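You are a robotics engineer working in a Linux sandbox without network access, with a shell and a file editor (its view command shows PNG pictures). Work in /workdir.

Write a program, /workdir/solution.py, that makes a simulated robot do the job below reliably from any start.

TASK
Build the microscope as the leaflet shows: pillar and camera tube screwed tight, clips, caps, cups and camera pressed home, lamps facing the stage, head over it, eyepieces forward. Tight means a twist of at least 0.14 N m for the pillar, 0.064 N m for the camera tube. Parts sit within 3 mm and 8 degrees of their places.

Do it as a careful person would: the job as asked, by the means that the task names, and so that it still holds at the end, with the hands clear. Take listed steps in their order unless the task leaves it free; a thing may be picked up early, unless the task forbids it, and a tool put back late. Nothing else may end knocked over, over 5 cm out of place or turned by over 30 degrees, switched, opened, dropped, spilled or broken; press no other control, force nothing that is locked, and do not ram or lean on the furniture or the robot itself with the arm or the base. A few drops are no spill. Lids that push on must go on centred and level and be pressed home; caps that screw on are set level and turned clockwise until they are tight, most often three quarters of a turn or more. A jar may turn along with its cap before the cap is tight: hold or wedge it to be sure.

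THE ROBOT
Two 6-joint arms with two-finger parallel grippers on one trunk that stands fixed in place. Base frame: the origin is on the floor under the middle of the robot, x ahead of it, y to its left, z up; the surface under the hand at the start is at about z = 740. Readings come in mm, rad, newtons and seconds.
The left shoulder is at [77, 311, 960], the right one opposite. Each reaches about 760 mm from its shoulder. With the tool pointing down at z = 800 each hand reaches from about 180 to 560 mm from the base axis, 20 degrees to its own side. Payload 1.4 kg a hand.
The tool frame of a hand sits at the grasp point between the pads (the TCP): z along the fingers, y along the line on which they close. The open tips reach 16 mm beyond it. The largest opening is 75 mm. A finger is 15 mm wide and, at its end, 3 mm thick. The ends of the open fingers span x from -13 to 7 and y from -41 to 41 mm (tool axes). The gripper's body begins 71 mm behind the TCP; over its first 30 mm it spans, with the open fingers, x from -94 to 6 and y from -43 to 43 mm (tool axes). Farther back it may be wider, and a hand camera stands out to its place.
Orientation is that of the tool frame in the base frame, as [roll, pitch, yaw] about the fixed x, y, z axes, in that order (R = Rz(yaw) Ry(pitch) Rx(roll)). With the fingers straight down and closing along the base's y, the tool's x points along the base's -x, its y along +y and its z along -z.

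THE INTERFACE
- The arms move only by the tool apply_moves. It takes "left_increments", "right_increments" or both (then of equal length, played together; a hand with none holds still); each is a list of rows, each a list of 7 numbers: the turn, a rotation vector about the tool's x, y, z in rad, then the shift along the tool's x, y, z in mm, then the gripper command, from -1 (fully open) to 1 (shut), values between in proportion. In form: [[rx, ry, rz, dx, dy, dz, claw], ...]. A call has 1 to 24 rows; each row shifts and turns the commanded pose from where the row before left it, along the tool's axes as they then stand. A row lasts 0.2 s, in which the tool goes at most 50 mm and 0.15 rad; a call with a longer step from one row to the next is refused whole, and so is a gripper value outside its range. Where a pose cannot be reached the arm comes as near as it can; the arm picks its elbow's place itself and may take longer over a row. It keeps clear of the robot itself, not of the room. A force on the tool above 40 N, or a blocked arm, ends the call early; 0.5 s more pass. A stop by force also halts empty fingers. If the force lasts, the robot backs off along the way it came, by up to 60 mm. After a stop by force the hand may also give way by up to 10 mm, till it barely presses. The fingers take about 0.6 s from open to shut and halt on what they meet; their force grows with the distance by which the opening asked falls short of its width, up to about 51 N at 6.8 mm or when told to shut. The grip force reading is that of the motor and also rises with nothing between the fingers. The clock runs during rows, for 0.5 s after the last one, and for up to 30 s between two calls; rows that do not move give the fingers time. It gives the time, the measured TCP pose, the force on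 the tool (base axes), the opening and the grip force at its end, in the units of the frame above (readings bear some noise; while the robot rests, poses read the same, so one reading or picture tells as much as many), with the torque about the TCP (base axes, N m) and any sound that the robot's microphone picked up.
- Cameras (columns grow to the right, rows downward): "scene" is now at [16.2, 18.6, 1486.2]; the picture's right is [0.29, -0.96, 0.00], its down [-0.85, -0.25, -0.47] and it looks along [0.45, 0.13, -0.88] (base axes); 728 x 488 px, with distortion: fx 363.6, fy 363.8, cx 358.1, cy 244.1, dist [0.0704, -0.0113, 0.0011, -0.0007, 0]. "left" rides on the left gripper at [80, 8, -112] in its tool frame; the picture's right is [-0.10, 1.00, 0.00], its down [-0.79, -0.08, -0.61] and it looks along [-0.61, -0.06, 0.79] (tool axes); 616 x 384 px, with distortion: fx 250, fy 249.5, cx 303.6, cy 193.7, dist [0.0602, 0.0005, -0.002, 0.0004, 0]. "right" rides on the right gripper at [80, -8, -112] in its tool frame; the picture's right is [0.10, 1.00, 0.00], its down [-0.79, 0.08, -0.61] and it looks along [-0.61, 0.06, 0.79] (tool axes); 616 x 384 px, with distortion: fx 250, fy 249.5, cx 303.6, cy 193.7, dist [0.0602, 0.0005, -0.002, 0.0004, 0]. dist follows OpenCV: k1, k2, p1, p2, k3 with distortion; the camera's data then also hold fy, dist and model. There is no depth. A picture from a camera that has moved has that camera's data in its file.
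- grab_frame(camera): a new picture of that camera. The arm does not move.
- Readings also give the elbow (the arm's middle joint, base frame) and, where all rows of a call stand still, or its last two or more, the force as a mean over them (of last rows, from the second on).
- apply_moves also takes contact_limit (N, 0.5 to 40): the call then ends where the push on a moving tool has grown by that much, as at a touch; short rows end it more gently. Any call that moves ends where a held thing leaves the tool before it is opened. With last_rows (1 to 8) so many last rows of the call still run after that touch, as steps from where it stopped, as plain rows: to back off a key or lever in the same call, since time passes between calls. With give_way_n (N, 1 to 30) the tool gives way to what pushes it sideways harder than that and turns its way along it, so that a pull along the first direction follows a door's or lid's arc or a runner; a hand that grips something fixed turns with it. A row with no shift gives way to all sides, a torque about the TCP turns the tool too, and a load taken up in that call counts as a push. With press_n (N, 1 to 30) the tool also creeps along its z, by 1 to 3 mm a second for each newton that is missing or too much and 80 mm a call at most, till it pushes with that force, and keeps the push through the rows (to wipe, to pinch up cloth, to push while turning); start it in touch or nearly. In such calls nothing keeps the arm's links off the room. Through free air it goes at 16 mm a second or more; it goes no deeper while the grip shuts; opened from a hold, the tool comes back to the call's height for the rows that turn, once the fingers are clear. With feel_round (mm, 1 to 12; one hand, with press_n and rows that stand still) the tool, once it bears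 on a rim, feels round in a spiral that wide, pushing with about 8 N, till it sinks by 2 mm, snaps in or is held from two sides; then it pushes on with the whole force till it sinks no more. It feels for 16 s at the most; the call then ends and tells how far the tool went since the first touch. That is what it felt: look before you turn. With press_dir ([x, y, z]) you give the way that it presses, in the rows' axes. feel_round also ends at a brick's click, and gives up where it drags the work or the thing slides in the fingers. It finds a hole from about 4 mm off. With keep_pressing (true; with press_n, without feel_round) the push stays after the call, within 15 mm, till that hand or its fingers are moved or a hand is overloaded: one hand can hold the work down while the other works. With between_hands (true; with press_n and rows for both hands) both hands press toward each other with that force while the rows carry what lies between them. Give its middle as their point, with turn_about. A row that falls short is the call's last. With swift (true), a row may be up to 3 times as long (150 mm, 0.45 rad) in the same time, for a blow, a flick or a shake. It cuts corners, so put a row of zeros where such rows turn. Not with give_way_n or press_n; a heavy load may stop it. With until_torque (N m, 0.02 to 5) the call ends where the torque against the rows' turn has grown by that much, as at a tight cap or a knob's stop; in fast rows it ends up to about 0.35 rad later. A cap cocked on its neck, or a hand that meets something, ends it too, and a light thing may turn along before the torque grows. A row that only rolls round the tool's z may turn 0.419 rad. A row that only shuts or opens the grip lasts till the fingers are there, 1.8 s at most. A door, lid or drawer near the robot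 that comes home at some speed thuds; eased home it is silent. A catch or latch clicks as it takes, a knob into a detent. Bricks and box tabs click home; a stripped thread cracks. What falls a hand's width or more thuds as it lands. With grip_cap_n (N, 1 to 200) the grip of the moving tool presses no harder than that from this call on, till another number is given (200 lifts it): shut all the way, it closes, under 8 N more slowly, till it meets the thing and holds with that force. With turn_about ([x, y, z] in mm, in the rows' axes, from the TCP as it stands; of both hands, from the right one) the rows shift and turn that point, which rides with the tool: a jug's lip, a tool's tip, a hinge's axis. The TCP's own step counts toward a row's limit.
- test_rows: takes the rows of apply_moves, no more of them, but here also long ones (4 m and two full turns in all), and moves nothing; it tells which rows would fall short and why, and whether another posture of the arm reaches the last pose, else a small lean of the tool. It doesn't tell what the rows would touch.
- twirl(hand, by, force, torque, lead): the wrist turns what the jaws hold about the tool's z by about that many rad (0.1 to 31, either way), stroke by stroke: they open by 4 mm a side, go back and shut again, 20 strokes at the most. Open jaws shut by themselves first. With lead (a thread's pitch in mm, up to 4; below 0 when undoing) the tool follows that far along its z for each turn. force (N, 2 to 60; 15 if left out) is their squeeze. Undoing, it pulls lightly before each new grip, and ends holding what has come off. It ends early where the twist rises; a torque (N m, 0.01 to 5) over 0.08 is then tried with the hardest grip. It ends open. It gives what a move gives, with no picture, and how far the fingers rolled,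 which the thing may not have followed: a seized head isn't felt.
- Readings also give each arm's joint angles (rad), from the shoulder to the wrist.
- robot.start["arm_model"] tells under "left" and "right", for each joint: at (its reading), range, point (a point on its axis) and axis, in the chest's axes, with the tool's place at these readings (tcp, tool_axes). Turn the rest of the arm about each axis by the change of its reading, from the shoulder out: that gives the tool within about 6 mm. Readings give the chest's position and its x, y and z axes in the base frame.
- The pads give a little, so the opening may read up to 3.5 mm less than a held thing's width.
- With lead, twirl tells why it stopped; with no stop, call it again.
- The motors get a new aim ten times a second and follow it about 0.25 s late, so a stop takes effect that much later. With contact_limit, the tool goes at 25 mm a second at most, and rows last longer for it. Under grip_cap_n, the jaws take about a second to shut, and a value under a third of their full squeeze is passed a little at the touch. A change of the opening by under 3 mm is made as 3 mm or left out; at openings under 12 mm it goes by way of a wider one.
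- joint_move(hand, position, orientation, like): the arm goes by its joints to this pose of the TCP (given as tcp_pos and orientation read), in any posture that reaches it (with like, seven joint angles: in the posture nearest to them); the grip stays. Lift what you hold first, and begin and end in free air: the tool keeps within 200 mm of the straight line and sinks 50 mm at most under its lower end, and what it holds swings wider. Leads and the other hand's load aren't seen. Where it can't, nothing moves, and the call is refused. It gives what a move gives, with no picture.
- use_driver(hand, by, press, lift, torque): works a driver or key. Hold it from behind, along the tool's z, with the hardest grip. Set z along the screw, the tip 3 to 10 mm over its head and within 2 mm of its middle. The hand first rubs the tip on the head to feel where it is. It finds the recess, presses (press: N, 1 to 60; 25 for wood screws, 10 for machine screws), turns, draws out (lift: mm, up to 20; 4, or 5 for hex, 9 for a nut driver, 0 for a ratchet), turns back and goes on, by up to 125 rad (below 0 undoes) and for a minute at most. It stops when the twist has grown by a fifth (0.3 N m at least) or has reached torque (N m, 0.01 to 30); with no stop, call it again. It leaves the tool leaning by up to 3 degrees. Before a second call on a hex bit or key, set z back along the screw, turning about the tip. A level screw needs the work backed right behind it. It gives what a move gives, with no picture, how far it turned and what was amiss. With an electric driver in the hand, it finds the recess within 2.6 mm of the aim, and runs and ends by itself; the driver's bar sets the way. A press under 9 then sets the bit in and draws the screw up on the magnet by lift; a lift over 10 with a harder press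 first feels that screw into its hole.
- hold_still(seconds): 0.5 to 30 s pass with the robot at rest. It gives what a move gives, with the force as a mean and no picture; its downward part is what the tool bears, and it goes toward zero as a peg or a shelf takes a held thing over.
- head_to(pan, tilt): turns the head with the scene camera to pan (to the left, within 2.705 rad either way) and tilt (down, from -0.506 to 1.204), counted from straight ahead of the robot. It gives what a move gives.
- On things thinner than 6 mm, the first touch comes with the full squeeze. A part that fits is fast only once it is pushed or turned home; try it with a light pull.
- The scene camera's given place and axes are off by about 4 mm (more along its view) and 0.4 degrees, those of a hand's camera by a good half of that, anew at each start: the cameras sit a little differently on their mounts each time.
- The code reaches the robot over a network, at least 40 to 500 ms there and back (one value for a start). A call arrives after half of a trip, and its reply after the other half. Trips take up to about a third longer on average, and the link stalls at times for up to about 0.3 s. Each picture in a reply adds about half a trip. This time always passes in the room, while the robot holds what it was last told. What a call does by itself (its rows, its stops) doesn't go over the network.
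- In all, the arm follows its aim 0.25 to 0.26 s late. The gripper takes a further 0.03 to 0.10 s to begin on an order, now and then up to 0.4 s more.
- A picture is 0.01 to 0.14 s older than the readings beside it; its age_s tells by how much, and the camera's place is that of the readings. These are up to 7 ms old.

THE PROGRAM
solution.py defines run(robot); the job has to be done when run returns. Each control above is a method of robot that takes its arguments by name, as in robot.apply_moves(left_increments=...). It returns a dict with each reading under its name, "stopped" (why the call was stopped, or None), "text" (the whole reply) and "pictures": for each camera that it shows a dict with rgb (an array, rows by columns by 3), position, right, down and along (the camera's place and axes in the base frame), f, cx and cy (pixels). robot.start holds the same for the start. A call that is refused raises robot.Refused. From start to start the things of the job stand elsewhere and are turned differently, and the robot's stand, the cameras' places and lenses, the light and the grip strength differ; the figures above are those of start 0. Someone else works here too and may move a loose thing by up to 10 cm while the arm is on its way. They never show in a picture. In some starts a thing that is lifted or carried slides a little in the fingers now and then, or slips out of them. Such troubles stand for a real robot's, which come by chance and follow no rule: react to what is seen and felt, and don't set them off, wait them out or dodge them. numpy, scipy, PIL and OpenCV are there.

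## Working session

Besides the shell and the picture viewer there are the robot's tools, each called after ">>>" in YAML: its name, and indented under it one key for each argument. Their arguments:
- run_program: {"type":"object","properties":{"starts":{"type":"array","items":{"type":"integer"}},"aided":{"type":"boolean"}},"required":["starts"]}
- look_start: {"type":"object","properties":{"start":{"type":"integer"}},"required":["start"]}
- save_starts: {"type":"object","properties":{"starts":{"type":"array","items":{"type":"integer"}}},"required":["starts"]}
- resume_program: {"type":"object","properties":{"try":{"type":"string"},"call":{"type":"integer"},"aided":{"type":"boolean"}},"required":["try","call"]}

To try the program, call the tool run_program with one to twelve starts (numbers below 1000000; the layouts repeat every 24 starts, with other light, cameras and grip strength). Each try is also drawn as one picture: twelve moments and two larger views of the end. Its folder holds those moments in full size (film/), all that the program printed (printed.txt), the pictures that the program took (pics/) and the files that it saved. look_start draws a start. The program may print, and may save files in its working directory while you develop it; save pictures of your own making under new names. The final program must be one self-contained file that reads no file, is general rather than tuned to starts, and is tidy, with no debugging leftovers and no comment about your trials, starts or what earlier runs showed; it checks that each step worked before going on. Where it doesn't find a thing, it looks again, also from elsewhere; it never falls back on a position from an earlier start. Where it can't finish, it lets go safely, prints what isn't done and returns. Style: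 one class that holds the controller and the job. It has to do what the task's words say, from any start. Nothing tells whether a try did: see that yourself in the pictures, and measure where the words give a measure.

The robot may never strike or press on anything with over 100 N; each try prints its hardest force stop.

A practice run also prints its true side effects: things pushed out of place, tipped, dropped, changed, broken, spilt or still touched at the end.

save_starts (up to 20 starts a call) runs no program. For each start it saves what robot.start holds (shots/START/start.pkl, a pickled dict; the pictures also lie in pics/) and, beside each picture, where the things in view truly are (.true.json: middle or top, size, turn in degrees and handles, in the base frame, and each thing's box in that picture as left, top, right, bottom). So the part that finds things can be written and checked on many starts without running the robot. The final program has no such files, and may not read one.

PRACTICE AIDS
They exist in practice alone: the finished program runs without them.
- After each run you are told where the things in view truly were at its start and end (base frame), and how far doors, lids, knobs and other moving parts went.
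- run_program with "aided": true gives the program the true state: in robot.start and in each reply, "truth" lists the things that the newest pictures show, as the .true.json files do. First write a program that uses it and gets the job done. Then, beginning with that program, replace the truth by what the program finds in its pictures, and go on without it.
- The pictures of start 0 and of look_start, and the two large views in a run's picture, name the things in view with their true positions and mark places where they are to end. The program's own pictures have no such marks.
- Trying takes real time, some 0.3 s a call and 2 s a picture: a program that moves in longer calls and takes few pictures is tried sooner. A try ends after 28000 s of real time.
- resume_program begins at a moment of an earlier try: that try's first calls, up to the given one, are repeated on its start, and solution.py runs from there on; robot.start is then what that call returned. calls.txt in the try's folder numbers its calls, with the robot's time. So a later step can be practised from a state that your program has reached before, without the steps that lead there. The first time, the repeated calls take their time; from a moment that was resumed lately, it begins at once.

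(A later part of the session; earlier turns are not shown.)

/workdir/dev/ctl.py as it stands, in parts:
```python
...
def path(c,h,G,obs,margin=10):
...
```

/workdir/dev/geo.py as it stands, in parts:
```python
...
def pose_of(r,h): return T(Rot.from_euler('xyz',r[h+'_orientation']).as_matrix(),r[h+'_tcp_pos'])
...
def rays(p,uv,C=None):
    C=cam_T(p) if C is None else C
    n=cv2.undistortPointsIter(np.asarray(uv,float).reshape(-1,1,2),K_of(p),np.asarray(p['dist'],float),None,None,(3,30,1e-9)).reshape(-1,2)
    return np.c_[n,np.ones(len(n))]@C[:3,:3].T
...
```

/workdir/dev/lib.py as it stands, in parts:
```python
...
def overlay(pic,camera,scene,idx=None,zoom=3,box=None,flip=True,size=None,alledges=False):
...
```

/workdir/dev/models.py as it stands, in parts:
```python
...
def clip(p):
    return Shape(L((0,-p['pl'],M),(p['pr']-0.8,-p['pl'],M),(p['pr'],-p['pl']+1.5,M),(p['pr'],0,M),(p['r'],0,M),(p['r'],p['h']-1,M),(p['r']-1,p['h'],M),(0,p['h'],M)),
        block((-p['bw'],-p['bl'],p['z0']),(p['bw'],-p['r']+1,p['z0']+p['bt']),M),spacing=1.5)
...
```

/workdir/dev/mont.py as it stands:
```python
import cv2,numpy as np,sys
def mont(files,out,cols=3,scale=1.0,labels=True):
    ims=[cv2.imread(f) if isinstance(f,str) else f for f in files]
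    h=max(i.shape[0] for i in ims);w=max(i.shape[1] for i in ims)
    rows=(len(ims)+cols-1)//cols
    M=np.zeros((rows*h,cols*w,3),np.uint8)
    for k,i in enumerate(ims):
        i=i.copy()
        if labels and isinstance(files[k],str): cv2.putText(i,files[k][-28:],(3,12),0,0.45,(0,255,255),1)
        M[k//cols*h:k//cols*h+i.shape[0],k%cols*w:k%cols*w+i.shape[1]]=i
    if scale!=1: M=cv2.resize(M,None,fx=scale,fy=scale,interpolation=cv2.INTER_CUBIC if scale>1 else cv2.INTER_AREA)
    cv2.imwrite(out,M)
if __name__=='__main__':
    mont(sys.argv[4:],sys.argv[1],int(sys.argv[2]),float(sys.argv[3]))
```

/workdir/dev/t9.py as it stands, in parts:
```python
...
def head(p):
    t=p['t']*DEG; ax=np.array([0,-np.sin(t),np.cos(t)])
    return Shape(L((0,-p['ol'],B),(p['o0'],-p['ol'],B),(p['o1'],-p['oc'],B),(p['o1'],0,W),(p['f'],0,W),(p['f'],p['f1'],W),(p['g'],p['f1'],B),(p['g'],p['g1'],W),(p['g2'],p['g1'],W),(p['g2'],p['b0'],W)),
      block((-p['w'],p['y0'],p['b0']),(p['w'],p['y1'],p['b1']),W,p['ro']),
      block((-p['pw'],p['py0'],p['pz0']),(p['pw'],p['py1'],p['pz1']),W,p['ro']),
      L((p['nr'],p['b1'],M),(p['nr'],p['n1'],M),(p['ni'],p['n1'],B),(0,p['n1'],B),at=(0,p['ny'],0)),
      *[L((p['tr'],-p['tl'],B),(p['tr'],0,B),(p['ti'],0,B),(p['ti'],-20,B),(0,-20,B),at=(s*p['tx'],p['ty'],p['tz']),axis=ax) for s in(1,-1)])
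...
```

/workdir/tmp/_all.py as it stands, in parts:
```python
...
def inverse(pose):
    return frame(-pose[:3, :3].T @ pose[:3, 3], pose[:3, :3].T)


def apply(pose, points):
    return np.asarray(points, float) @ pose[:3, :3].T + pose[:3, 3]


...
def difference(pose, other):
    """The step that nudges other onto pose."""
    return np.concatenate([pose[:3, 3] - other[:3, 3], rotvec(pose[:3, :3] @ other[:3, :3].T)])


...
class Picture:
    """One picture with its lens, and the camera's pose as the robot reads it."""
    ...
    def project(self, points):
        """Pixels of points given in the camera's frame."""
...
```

View /workdir/tmp/a.png

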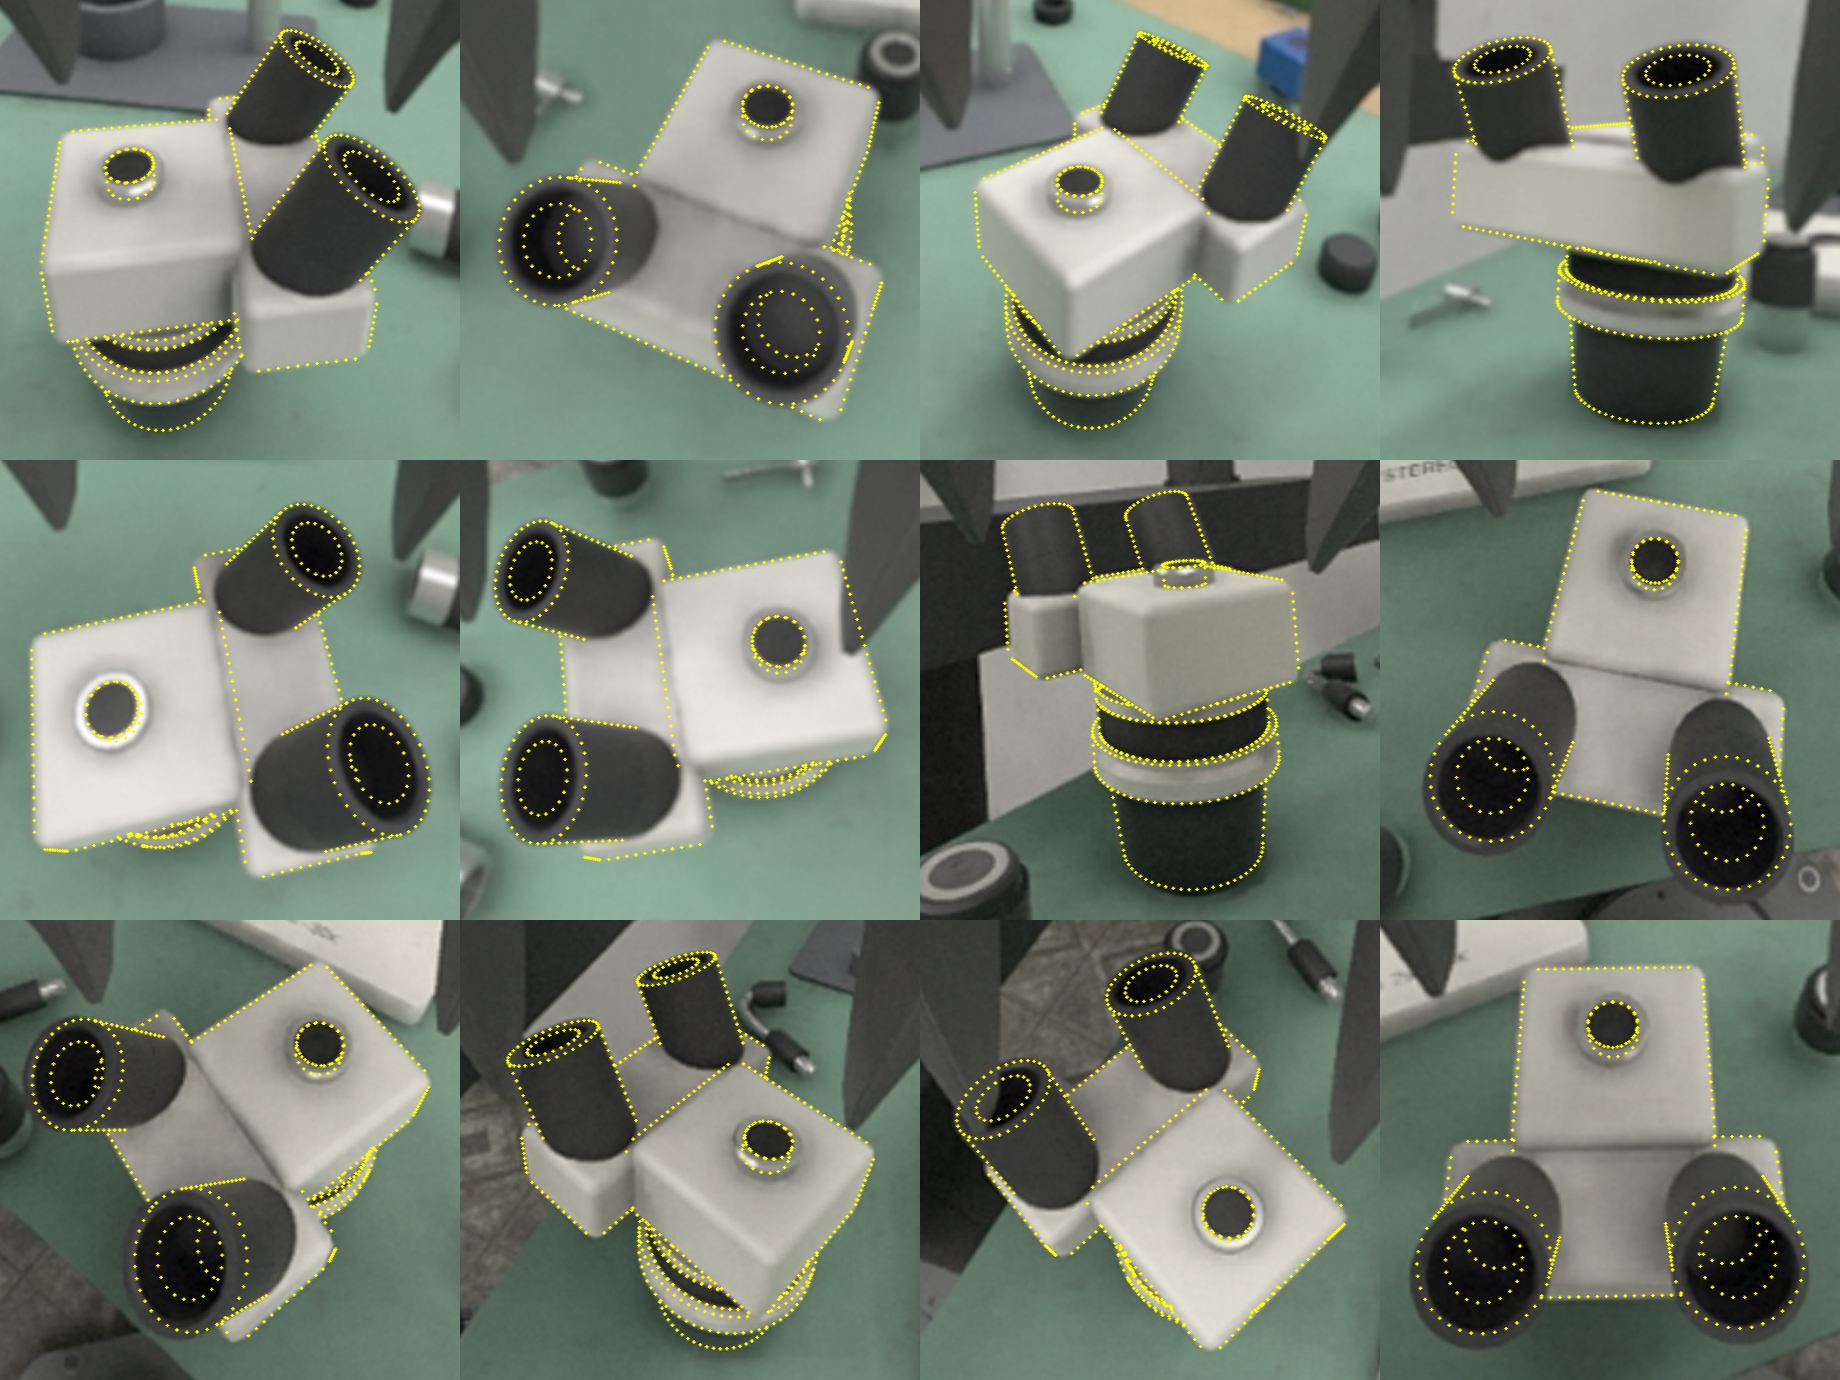

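```bash
cd /workdir; cat > dev/t10.py <<'E'
from models import *
P,V=pickle.load(open('tmp/fithead.pkl','rb'))
D=np.array([difference(v['cam'],v['prior'][0]) for v in V]); print(D[:10].mean(0),D[10:].mean(0),D.std(0))
exec('def head'+open('dev/t9.py').read().split('def head')[1].split('V=[]')[0])
sh=head(P)
ims=[]
for i in (5,10,0,11):
    v=V[i]; c=v['pic'].project(apply(inverse(v['cam'])@v['pose'],[0,0,20])); r=65
    ims.append(overlay(v['pic'],v['cam'],[],box=(c[0]-r,c[1]-r,c[0]+r,c[1]+r),zoom=6))
mont(ims,'tmp/a.png',2)
E
python dev/t10.py; python - <<'E'
import sys;sys.path.insert(0,'/workdir/dev')
from mont import mont
import glob,cv2
fs=sorted(glob.glob('/workdir/runs/005_start2/pics/0[56]*_left.png'));print(fs)
mont([cv2.imread(f)[::-1,::-1].copy() for f in fs[-9:]],'/workdir/tmp/b.png',3)
E
```

```text
[-1.22  1.13 -2.9   0.   -0.01 -0.  ] [-0.33 -0.57 -3.16 -0.01 -0.01  0.01] [3.05 2.37 1.69 0.01 0.01 0.01]
['/workdir/runs/005_start2/pics/052_left.png', '/workdir/runs/005_start2/pics/053_left.png', '/workdir/runs/005_start2/pics/054_left.png', '/workdir/runs/005_start2/pics/055_left.png', '/workdir/runs/005_start2/pics/057_left.png', '/workdir/runs/005_start2/pics/059_left.png', '/workdir/runs/005_start2/pics/062_left.png', '/workdir/runs/005_start2/pics/064_left.png', '/workdir/runs/005_start2/pics/066_left.png']
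```

View /workdir/tmp/a.png

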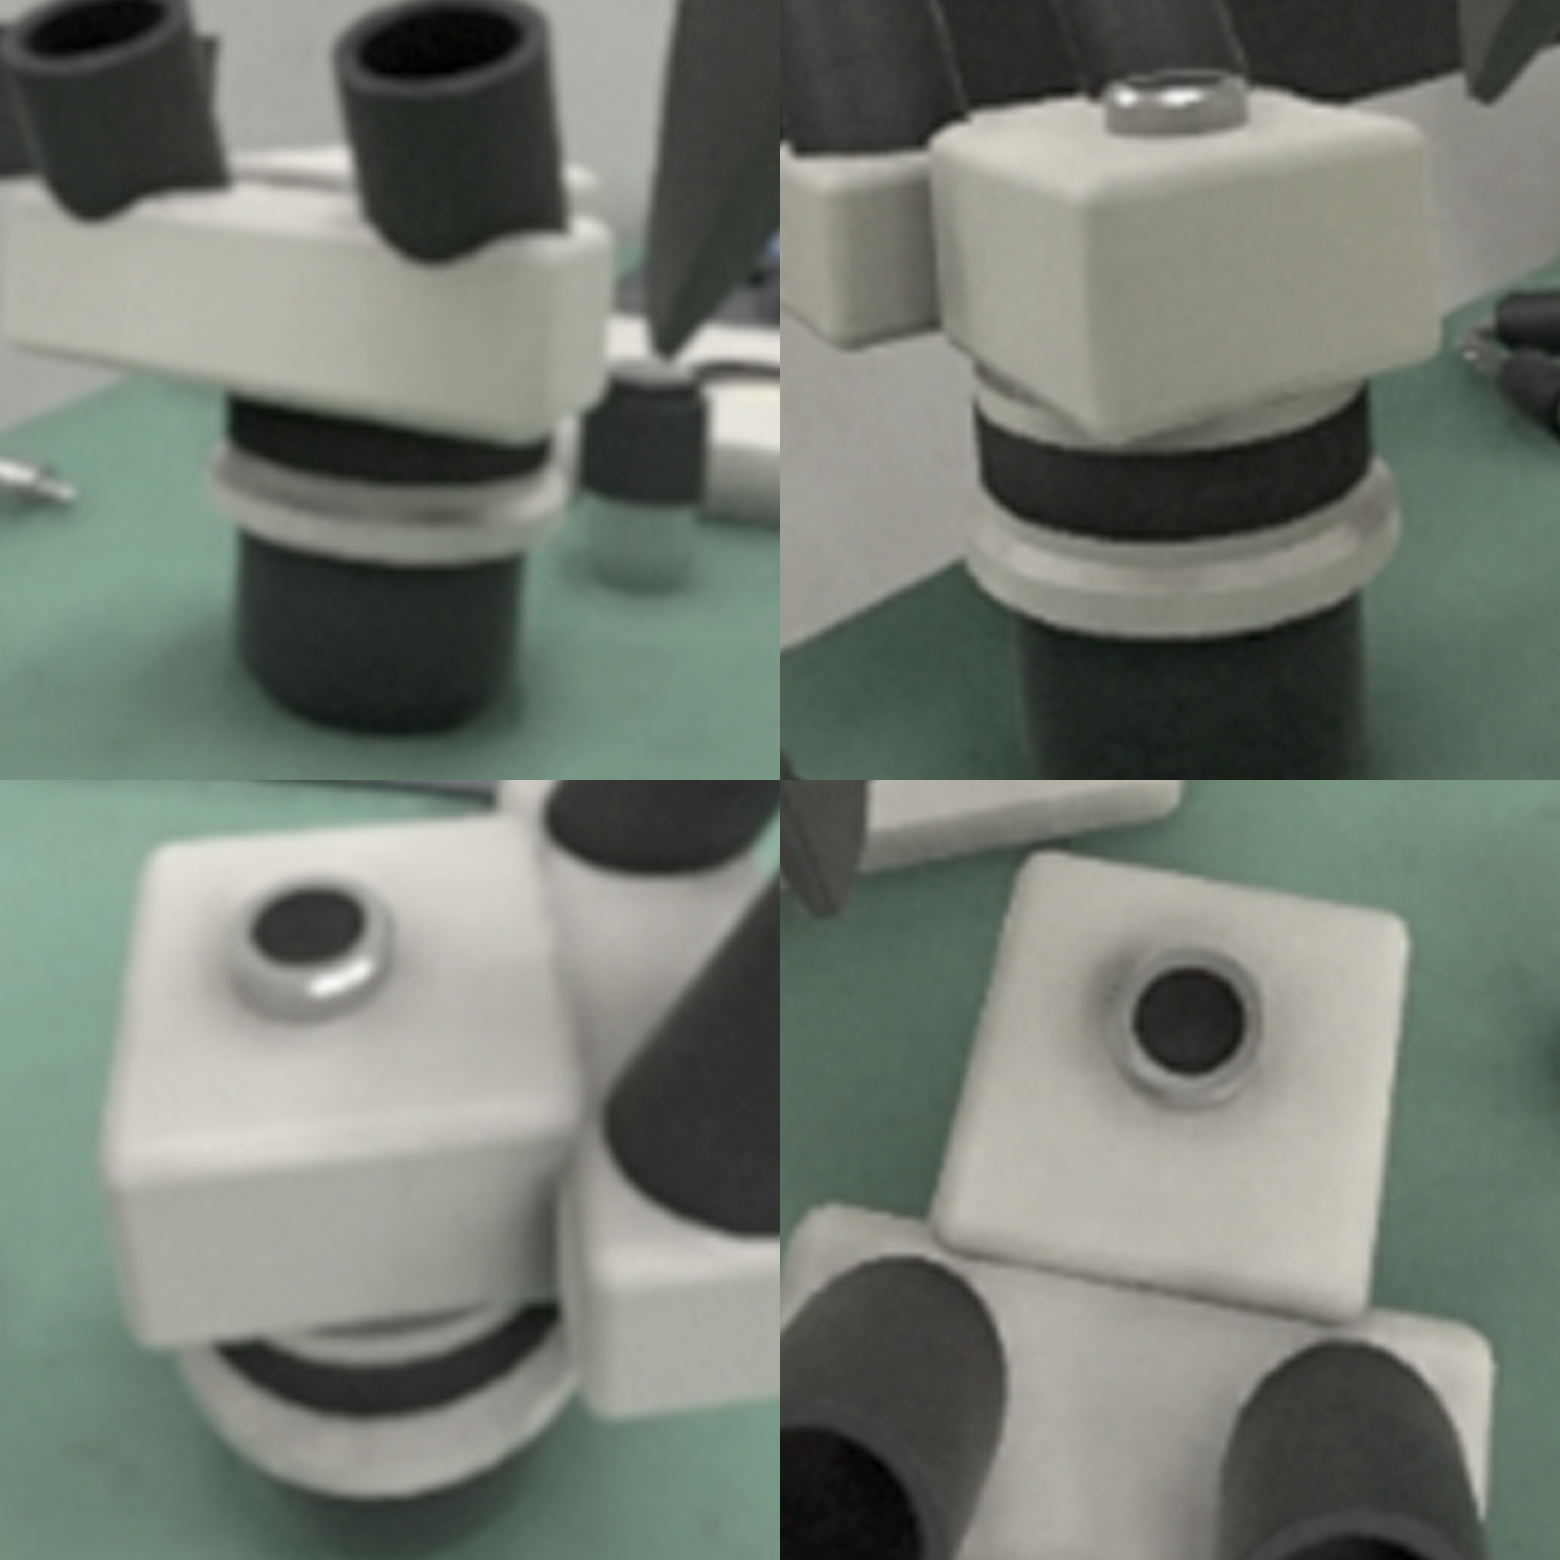

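View /workdir/tmp/b.png

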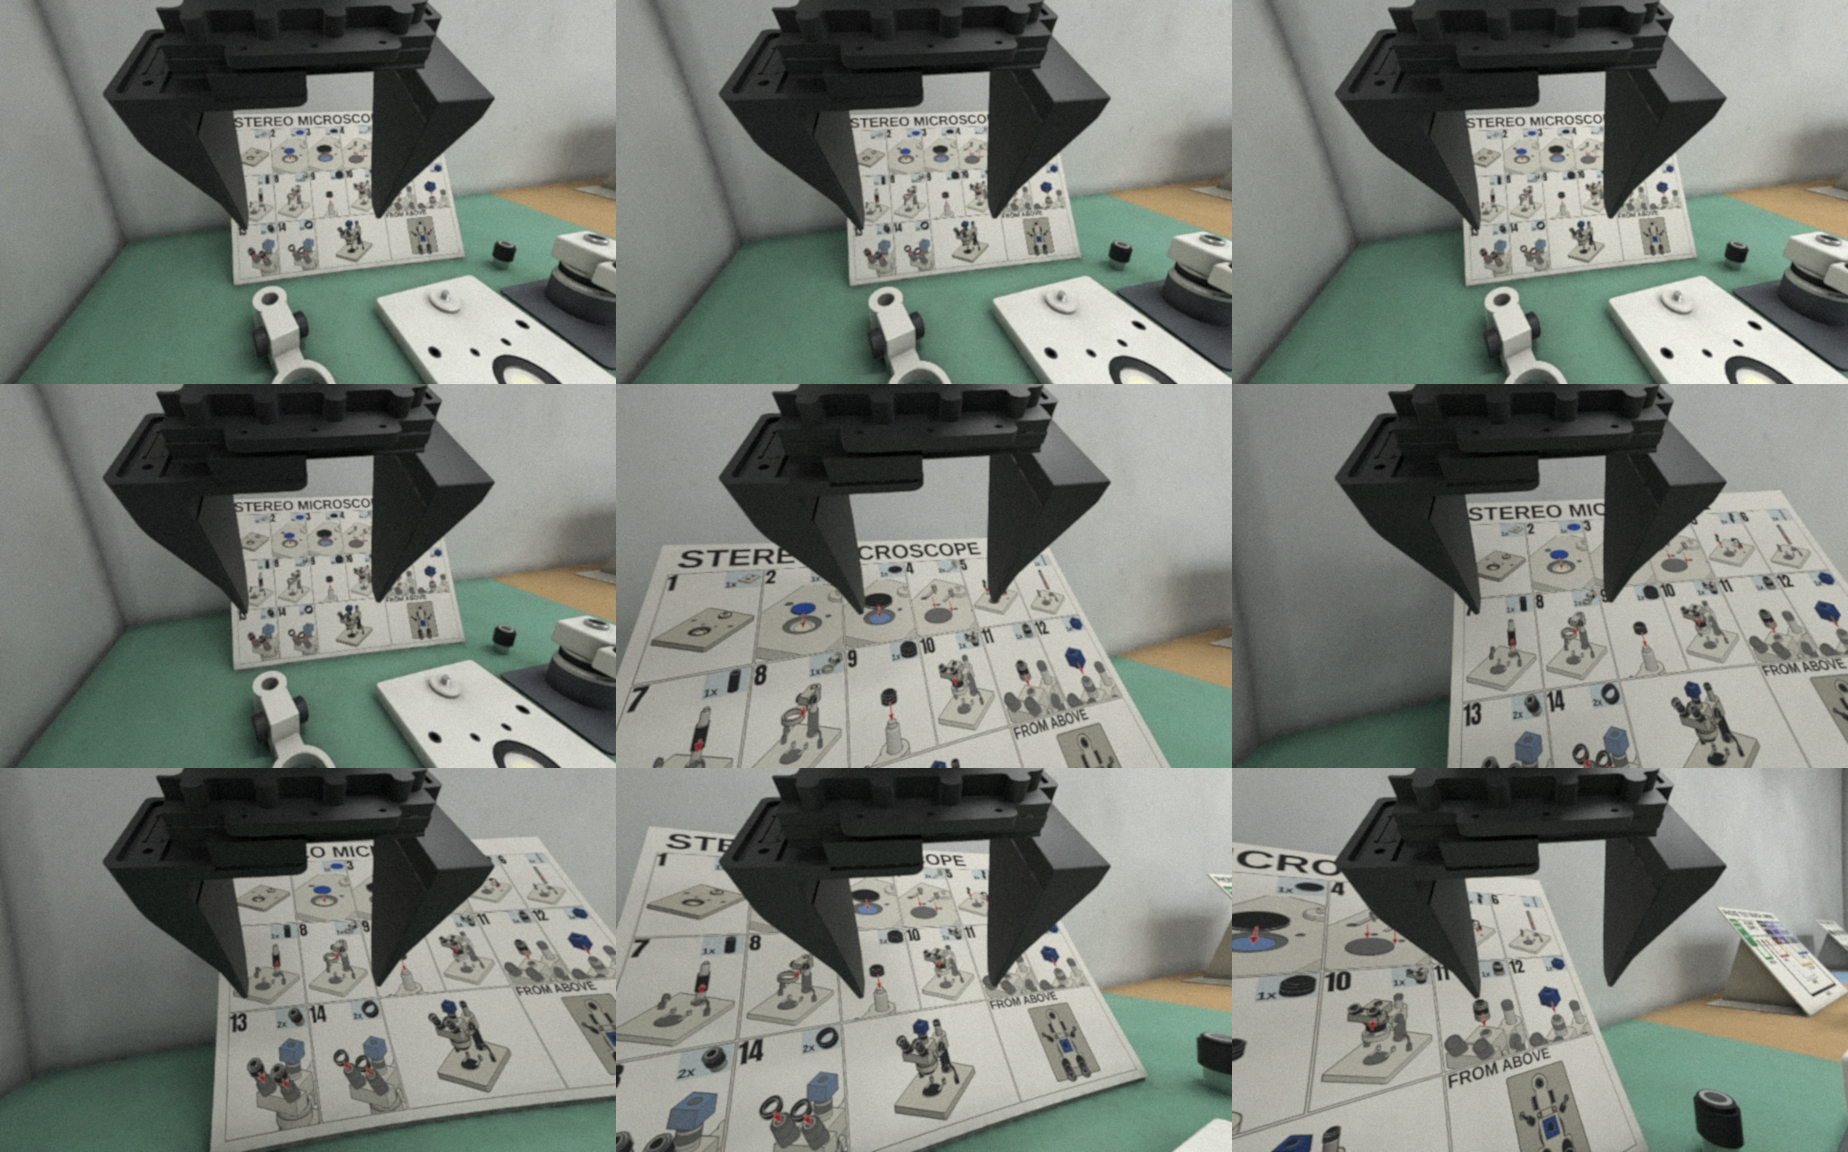

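```bash
cd /workdir; python - <<'E'
import sys;sys.path.insert(0,'/workdir/dev')
from mont import mont
import glob,cv2
g=lambda n:cv2.imread(f'/workdir/runs/005_start2/pics/{n}_left.png')[::-1,::-1].copy()
def c(n,x,y,r): return cv2.resize(g(n)[y-r:y+r,x-r:x+r],(600,600),interpolation=cv2.INTER_CUBIC)
mont([c('057',325,222,40),c('064',305,125,40),c('059',370,175,45),c('064',450,268,50),c('064',315,295,60),c('066',140,150,50)],'/workdir/tmp/b.png',3)
E
cat start0/pics/000_scene.true.json 2>/dev/null | head -c 1500; python - <<'E'
import json
d=json.load(open('/workdir/shots/0/pics/000_scene.true.json')); print([k for k in d]); print({k:v for k,v in d.items() if k!='things'})
E
```

```text
['time_s', 'things']
{'time_s': 0.0}
```

View /workdir/tmp/b.png

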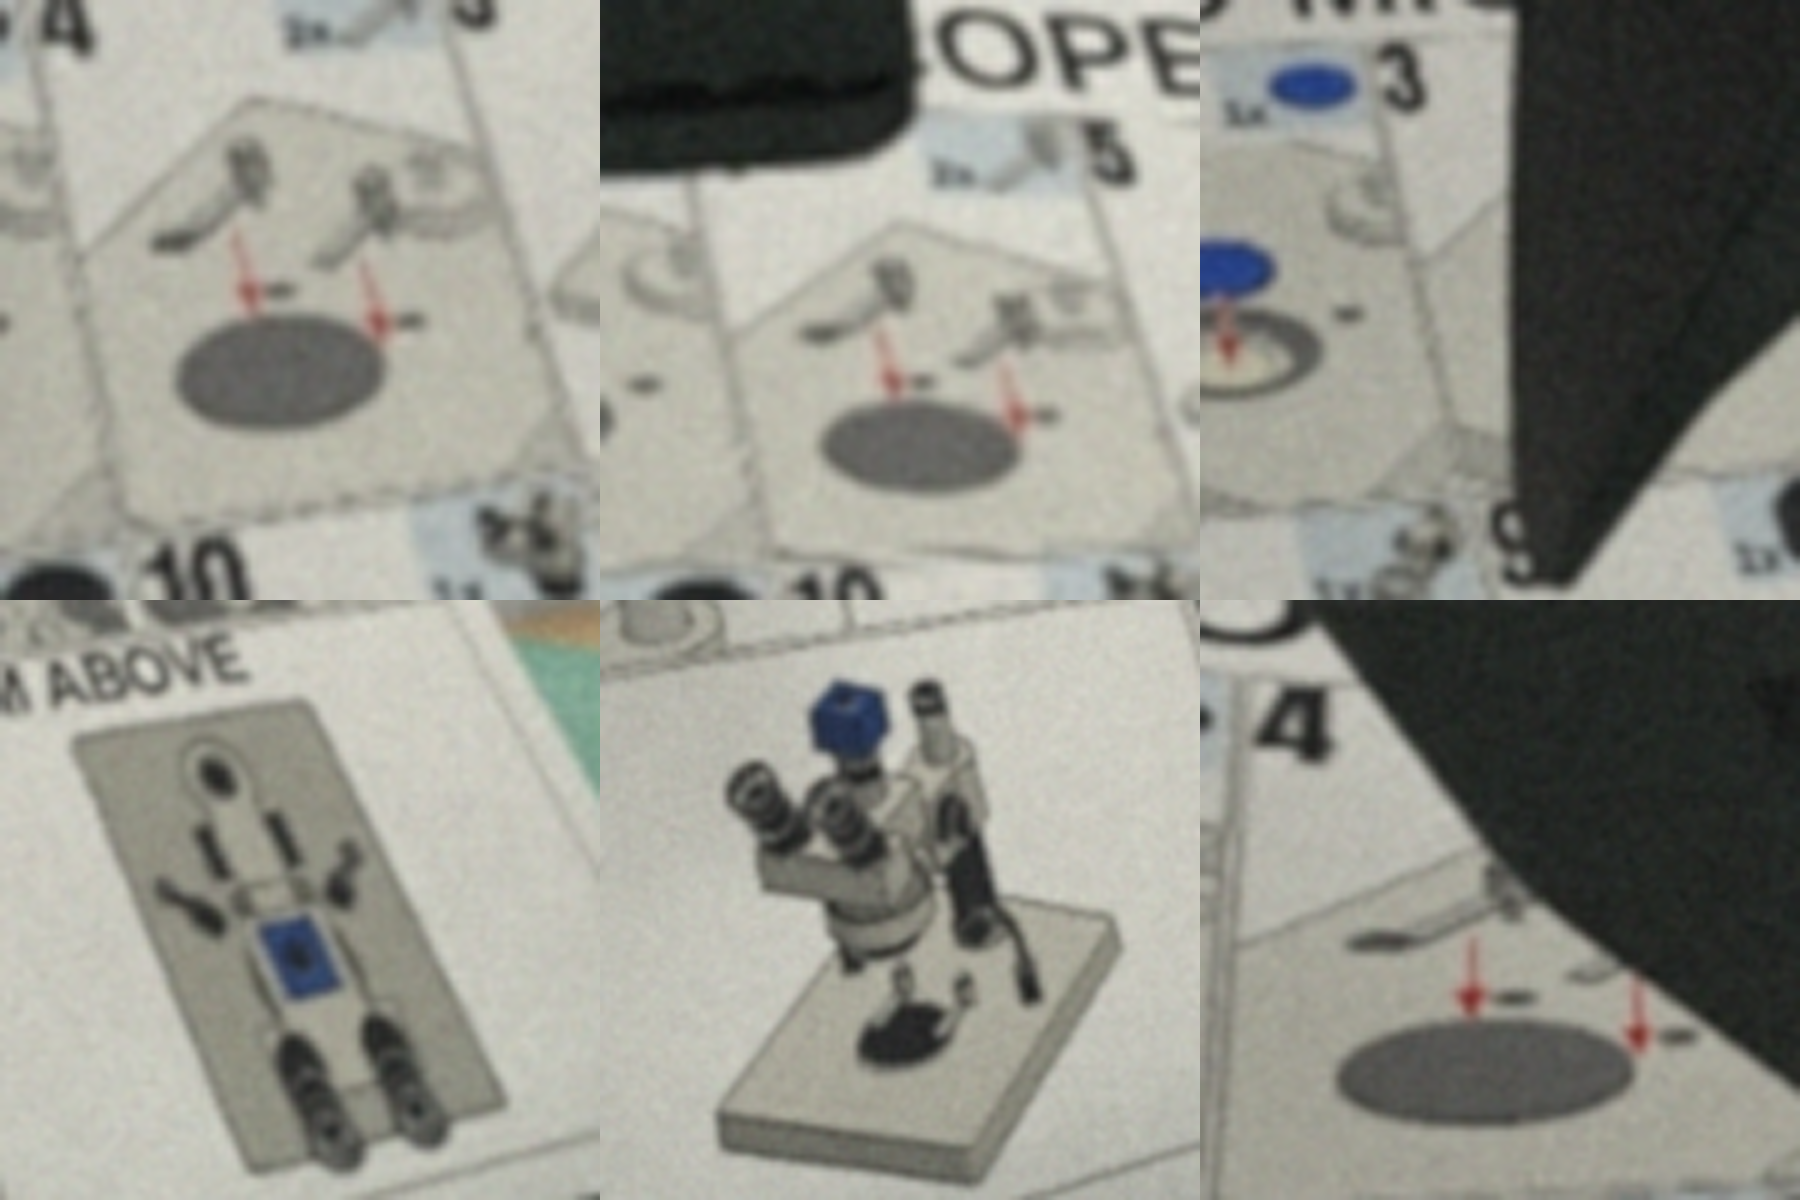

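```bash
cd /workdir; cat > /tmp/g.py <<'E'
import sys;sys.path.insert(0,'/workdir/dev')
from lib import *
L=pickle.load(open('runs/007_start23/log.pkl','rb'))
ims=[]
for i in (33,35,36,37):
    im=L[i]['pic']['rgb'][...,::-1]; im=(255*np.clip(im/255.*2.0,0,1)**0.8).astype(np.uint8)
    z=2.2; im=cv2.resize(im[140:384,90:510],None,fx=z,fy=z,interpolation=cv2.INTER_CUBIC)
    for x in range(100,510,20): cv2.line(im,(int((x-90+.5)*z),0),(int((x-90+.5)*z),6),(0,0,255),1); cv2.putText(im,str(x),(int((x-90)*z)-10,16),0,0.35,(0,0,255),1)
    for y in range(160,384,20): cv2.line(im,(0,int((y-140+.5)*z)),(6,int((y-140+.5)*z)),(0,0,255),1); cv2.putText(im,str(y),(8,int((y-140)*z)+4),0,0.35,(0,0,255),1)
    ims.append(im); print(L[i]['r']['right_width'])
mont(ims,'tmp/a.png',2)
ims=[]
for i in (38,39,40,41):
    im=L[i]['pic']['rgb'][::-1,::-1,::-1]; im=(255*np.clip(im/255.*2.0,0,1)**0.8).astype(np.uint8)
    ims.append(cv2.resize(im[40:190,240:390],None,fx=4,fy=4,interpolation=cv2.INTER_CUBIC))
mont(ims,'tmp/b.png',2)
E
python /tmp/g.py; ls runs/007_start23 runs/007_start23/film
```

```text
75.0
38.0
19.0
0.0
runs/007_start23:
calls.txt
film
film.png
log.pkl
pics
printed.txt
solution.py

runs/007_start23/film:
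00_0s.png
01_18s.png
02_32s.png
03_50s.png
04_68s.png
05_81s.png
06_100s.png
07_111s.png
08_137s.png
09_168s.png
10_188s.png
11_225s.png
```

View /workdir/tmp/a.png

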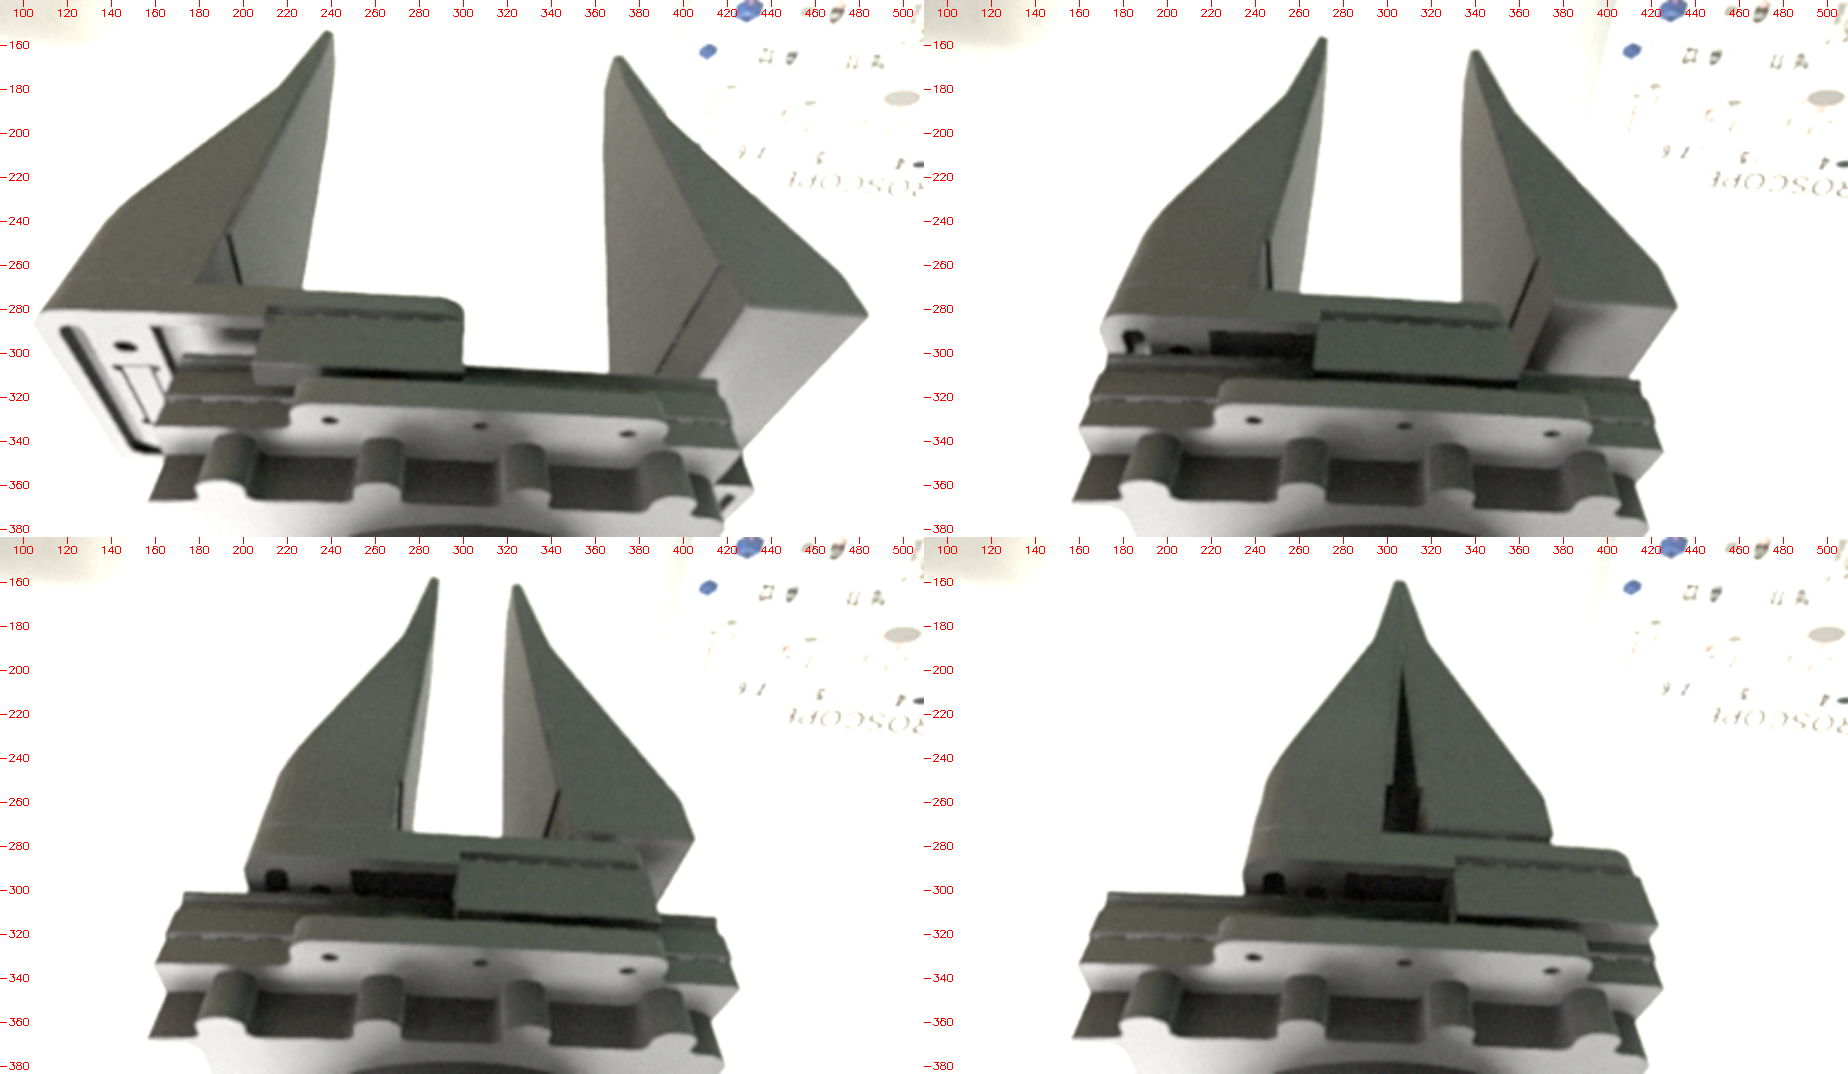

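```bash
cd /workdir; cat > /tmp/g.py <<'E'
import sys;sys.path.insert(0,'/workdir/dev')
from lib import *
from geo import pose_of
L=pickle.load(open('runs/007_start23/log.pkl','rb')); st=pickle.load(open('shots/23/start.pkl','rb'))
pic=Picture(L[33]['pic']); M=inverse(pose_of(st,'right'))@Picture(st['pictures']['right']).read; print(M)
off=[(0,0),(924,0),(0,537),(924,537)]; W=[75,38,19,0]
def ray(p,k): return M[:3,:3]@pic.rays([[90+(p[0]-off[k][0])/2.2-.5,140+(p[1]-off[k][1])/2.2-.5]])[0]
def tri(n,pts,s):
    A=np.zeros((3,3));b=np.zeros(3)
    for k,p in enumerate(pts):
        d=ray(p,k); Q=np.eye(3)-np.outer(d,d); A+=Q; b+=Q@(M[:3,3]-[0,s*W[k]/2,0])
    print(n,np.linalg.solve(A,b))
tri('tip',[(618,56),(1476,50),(517,584),(1403,581)],1)
tri('k1',[(668,120),(1514,110),(551,648),(1426,641)],1)
tri('k2',[(840,272),(1659,266),(678,797),(1543,797)],1)
tri('base out',[(868,315),(1677,307),(694,838),(1552,836)],1)
tri('base in',[(746,308),(1556,300),(571,835)],1)
tri('line',[(721,265),(1538,257),(559,789),(1420,787)],1)
tri('back kink',[(605,90),(1464,85),(506,620)],1)
tri('Ltip',[(329,31),(1323,37),(435,577),(1397,581)],-1)
tri('Lk1',[(280,87),(1286,96),(404,636),(1375,641)],-1)
tri('Lk2',[(115,213),(1160,213),(283,768),(1268,780)],-1)
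tri('Lline',[(229,232),(1267,239),(400,781),(1388,786)],-1)
tri('rack end',[(463,305),(1510,312)],-1)
def ony(p,k,y): d=ray(p,k); return M[:3,3]+d*(y-M[1,3])/d[1]
for p in [(605,90),(604,130),(607,250),(610,370),(618,56),(721,265),(657,372)]: print(p,ony(p,0,37.5),ony(p,0,39.5))
for p in [(334,60),(329,130),(302,288),(329,31),(229,232),(240,283)]: print(p,ony(p,0,-37.5),ony(p,0,-39.5))
def onz(p,k,z): d=ray(p,k); return M[:3,3]+d*(z-M[2,3])/d[2]
for p in [(40,312),(135,452),(750,490),(868,315),(740,450)]: print(p,onz(p,0,-70))
for p in [(183,355),(716,380),(156,425),(739,452),(150,500),(724,520)]: print(p,onz(p,0,-75),onz(p,0,-85))
E
python /tmp/g.py
```

```text
[[   0.1    -0.79   -0.61   79.99]
 [   1.      0.08    0.06   -8.87]
 [  -0.     -0.61    0.79 -111.71]
 [   0.      0.      0.      1.  ]]
tip [ 6.98  1.01 16.55]
k1 [  8.55   5.94 -12.62]
k2 [  7.58  23.64 -52.25]
base out [  7.95  23.26 -60.3 ]
base in [  6.32   4.93 -59.64]
line [  8.49   2.86 -53.02]
back kink [-4.21 -0.05 16.12]
Ltip [ 7.15 -1.29 16.19]
Lk1 [  7.19  -6.59 -11.25]
Lk2 [  5.03 -23.11 -48.22]
Lline [  7.8   -3.32 -52.5 ]
rack end [  8.34  34.58 -63.62]
(605, 90) [-4.24 37.5  16.34] [-7.87 39.5  21.87]
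(604, 130) [-11.95  37.5    7.89] [-15.91  39.5   13.05]
(607, 250) [-30.3   37.5  -19.06] [-35.06  39.5  -15.07]
(610, 370) [-46.64  37.5  -42.04] [-52.11  39.5  -39.03]
(618, 56) [ 8.05 37.5  14.45] [ 4.94 39.5  19.89]
(721, 265) [ 12.18  37.5  -56.11] [  9.25  39.5  -53.71]
(657, 372) [-21.32  37.5  -55.75] [-25.69  39.5  -53.34]
(334, 60) [ -0.77 -37.5   14.85] [ -6.42 -39.5   23.69]
(329, 130) [-15.95 -37.5    3.75] [-22.65 -39.5   11.81]
(302, 288) [-35.08 -37.5  -32.24] [-43.12 -39.5  -26.69]
(329, 31) [  9.79 -37.5   11.49] [  4.88 -39.5   20.1 ]
(229, 232) [ 14.76 -37.5  -57.93] [ 10.21 -39.5  -54.17]
(240, 283) [  3.25 -37.5  -58.33] [ -2.11 -39.5  -54.6 ]
(40, 312) [ 12.41 -56.1  -70.  ]
(135, 452) [-27.88 -54.78 -70.  ]
(750, 490) [-33.88  54.5  -70.  ]
(868, 315) [ 21.65  47.28 -70.  ]
(740, 450) [-18.17  46.59 -70.  ]
(183, 355) [ 12.26 -37.32 -75.  ] [ 30.71 -29.57 -85.  ]
(716, 380) [ 12.6   29.48 -75.  ] [ 30.96  19.04 -85.  ]
(156, 425) [ -6.28 -44.48 -75.  ] [ 17.22 -34.78 -85.  ]
(739, 452) [ -7.07  40.05 -75.  ] [ 16.64  26.73 -85.  ]
(150, 500) [-33.13 -51.22 -75.  ] [ -2.31 -39.69 -85.  ]
(724, 520) [-33.57  47.51 -75.  ] [ -2.64  32.16 -85.  ]
```

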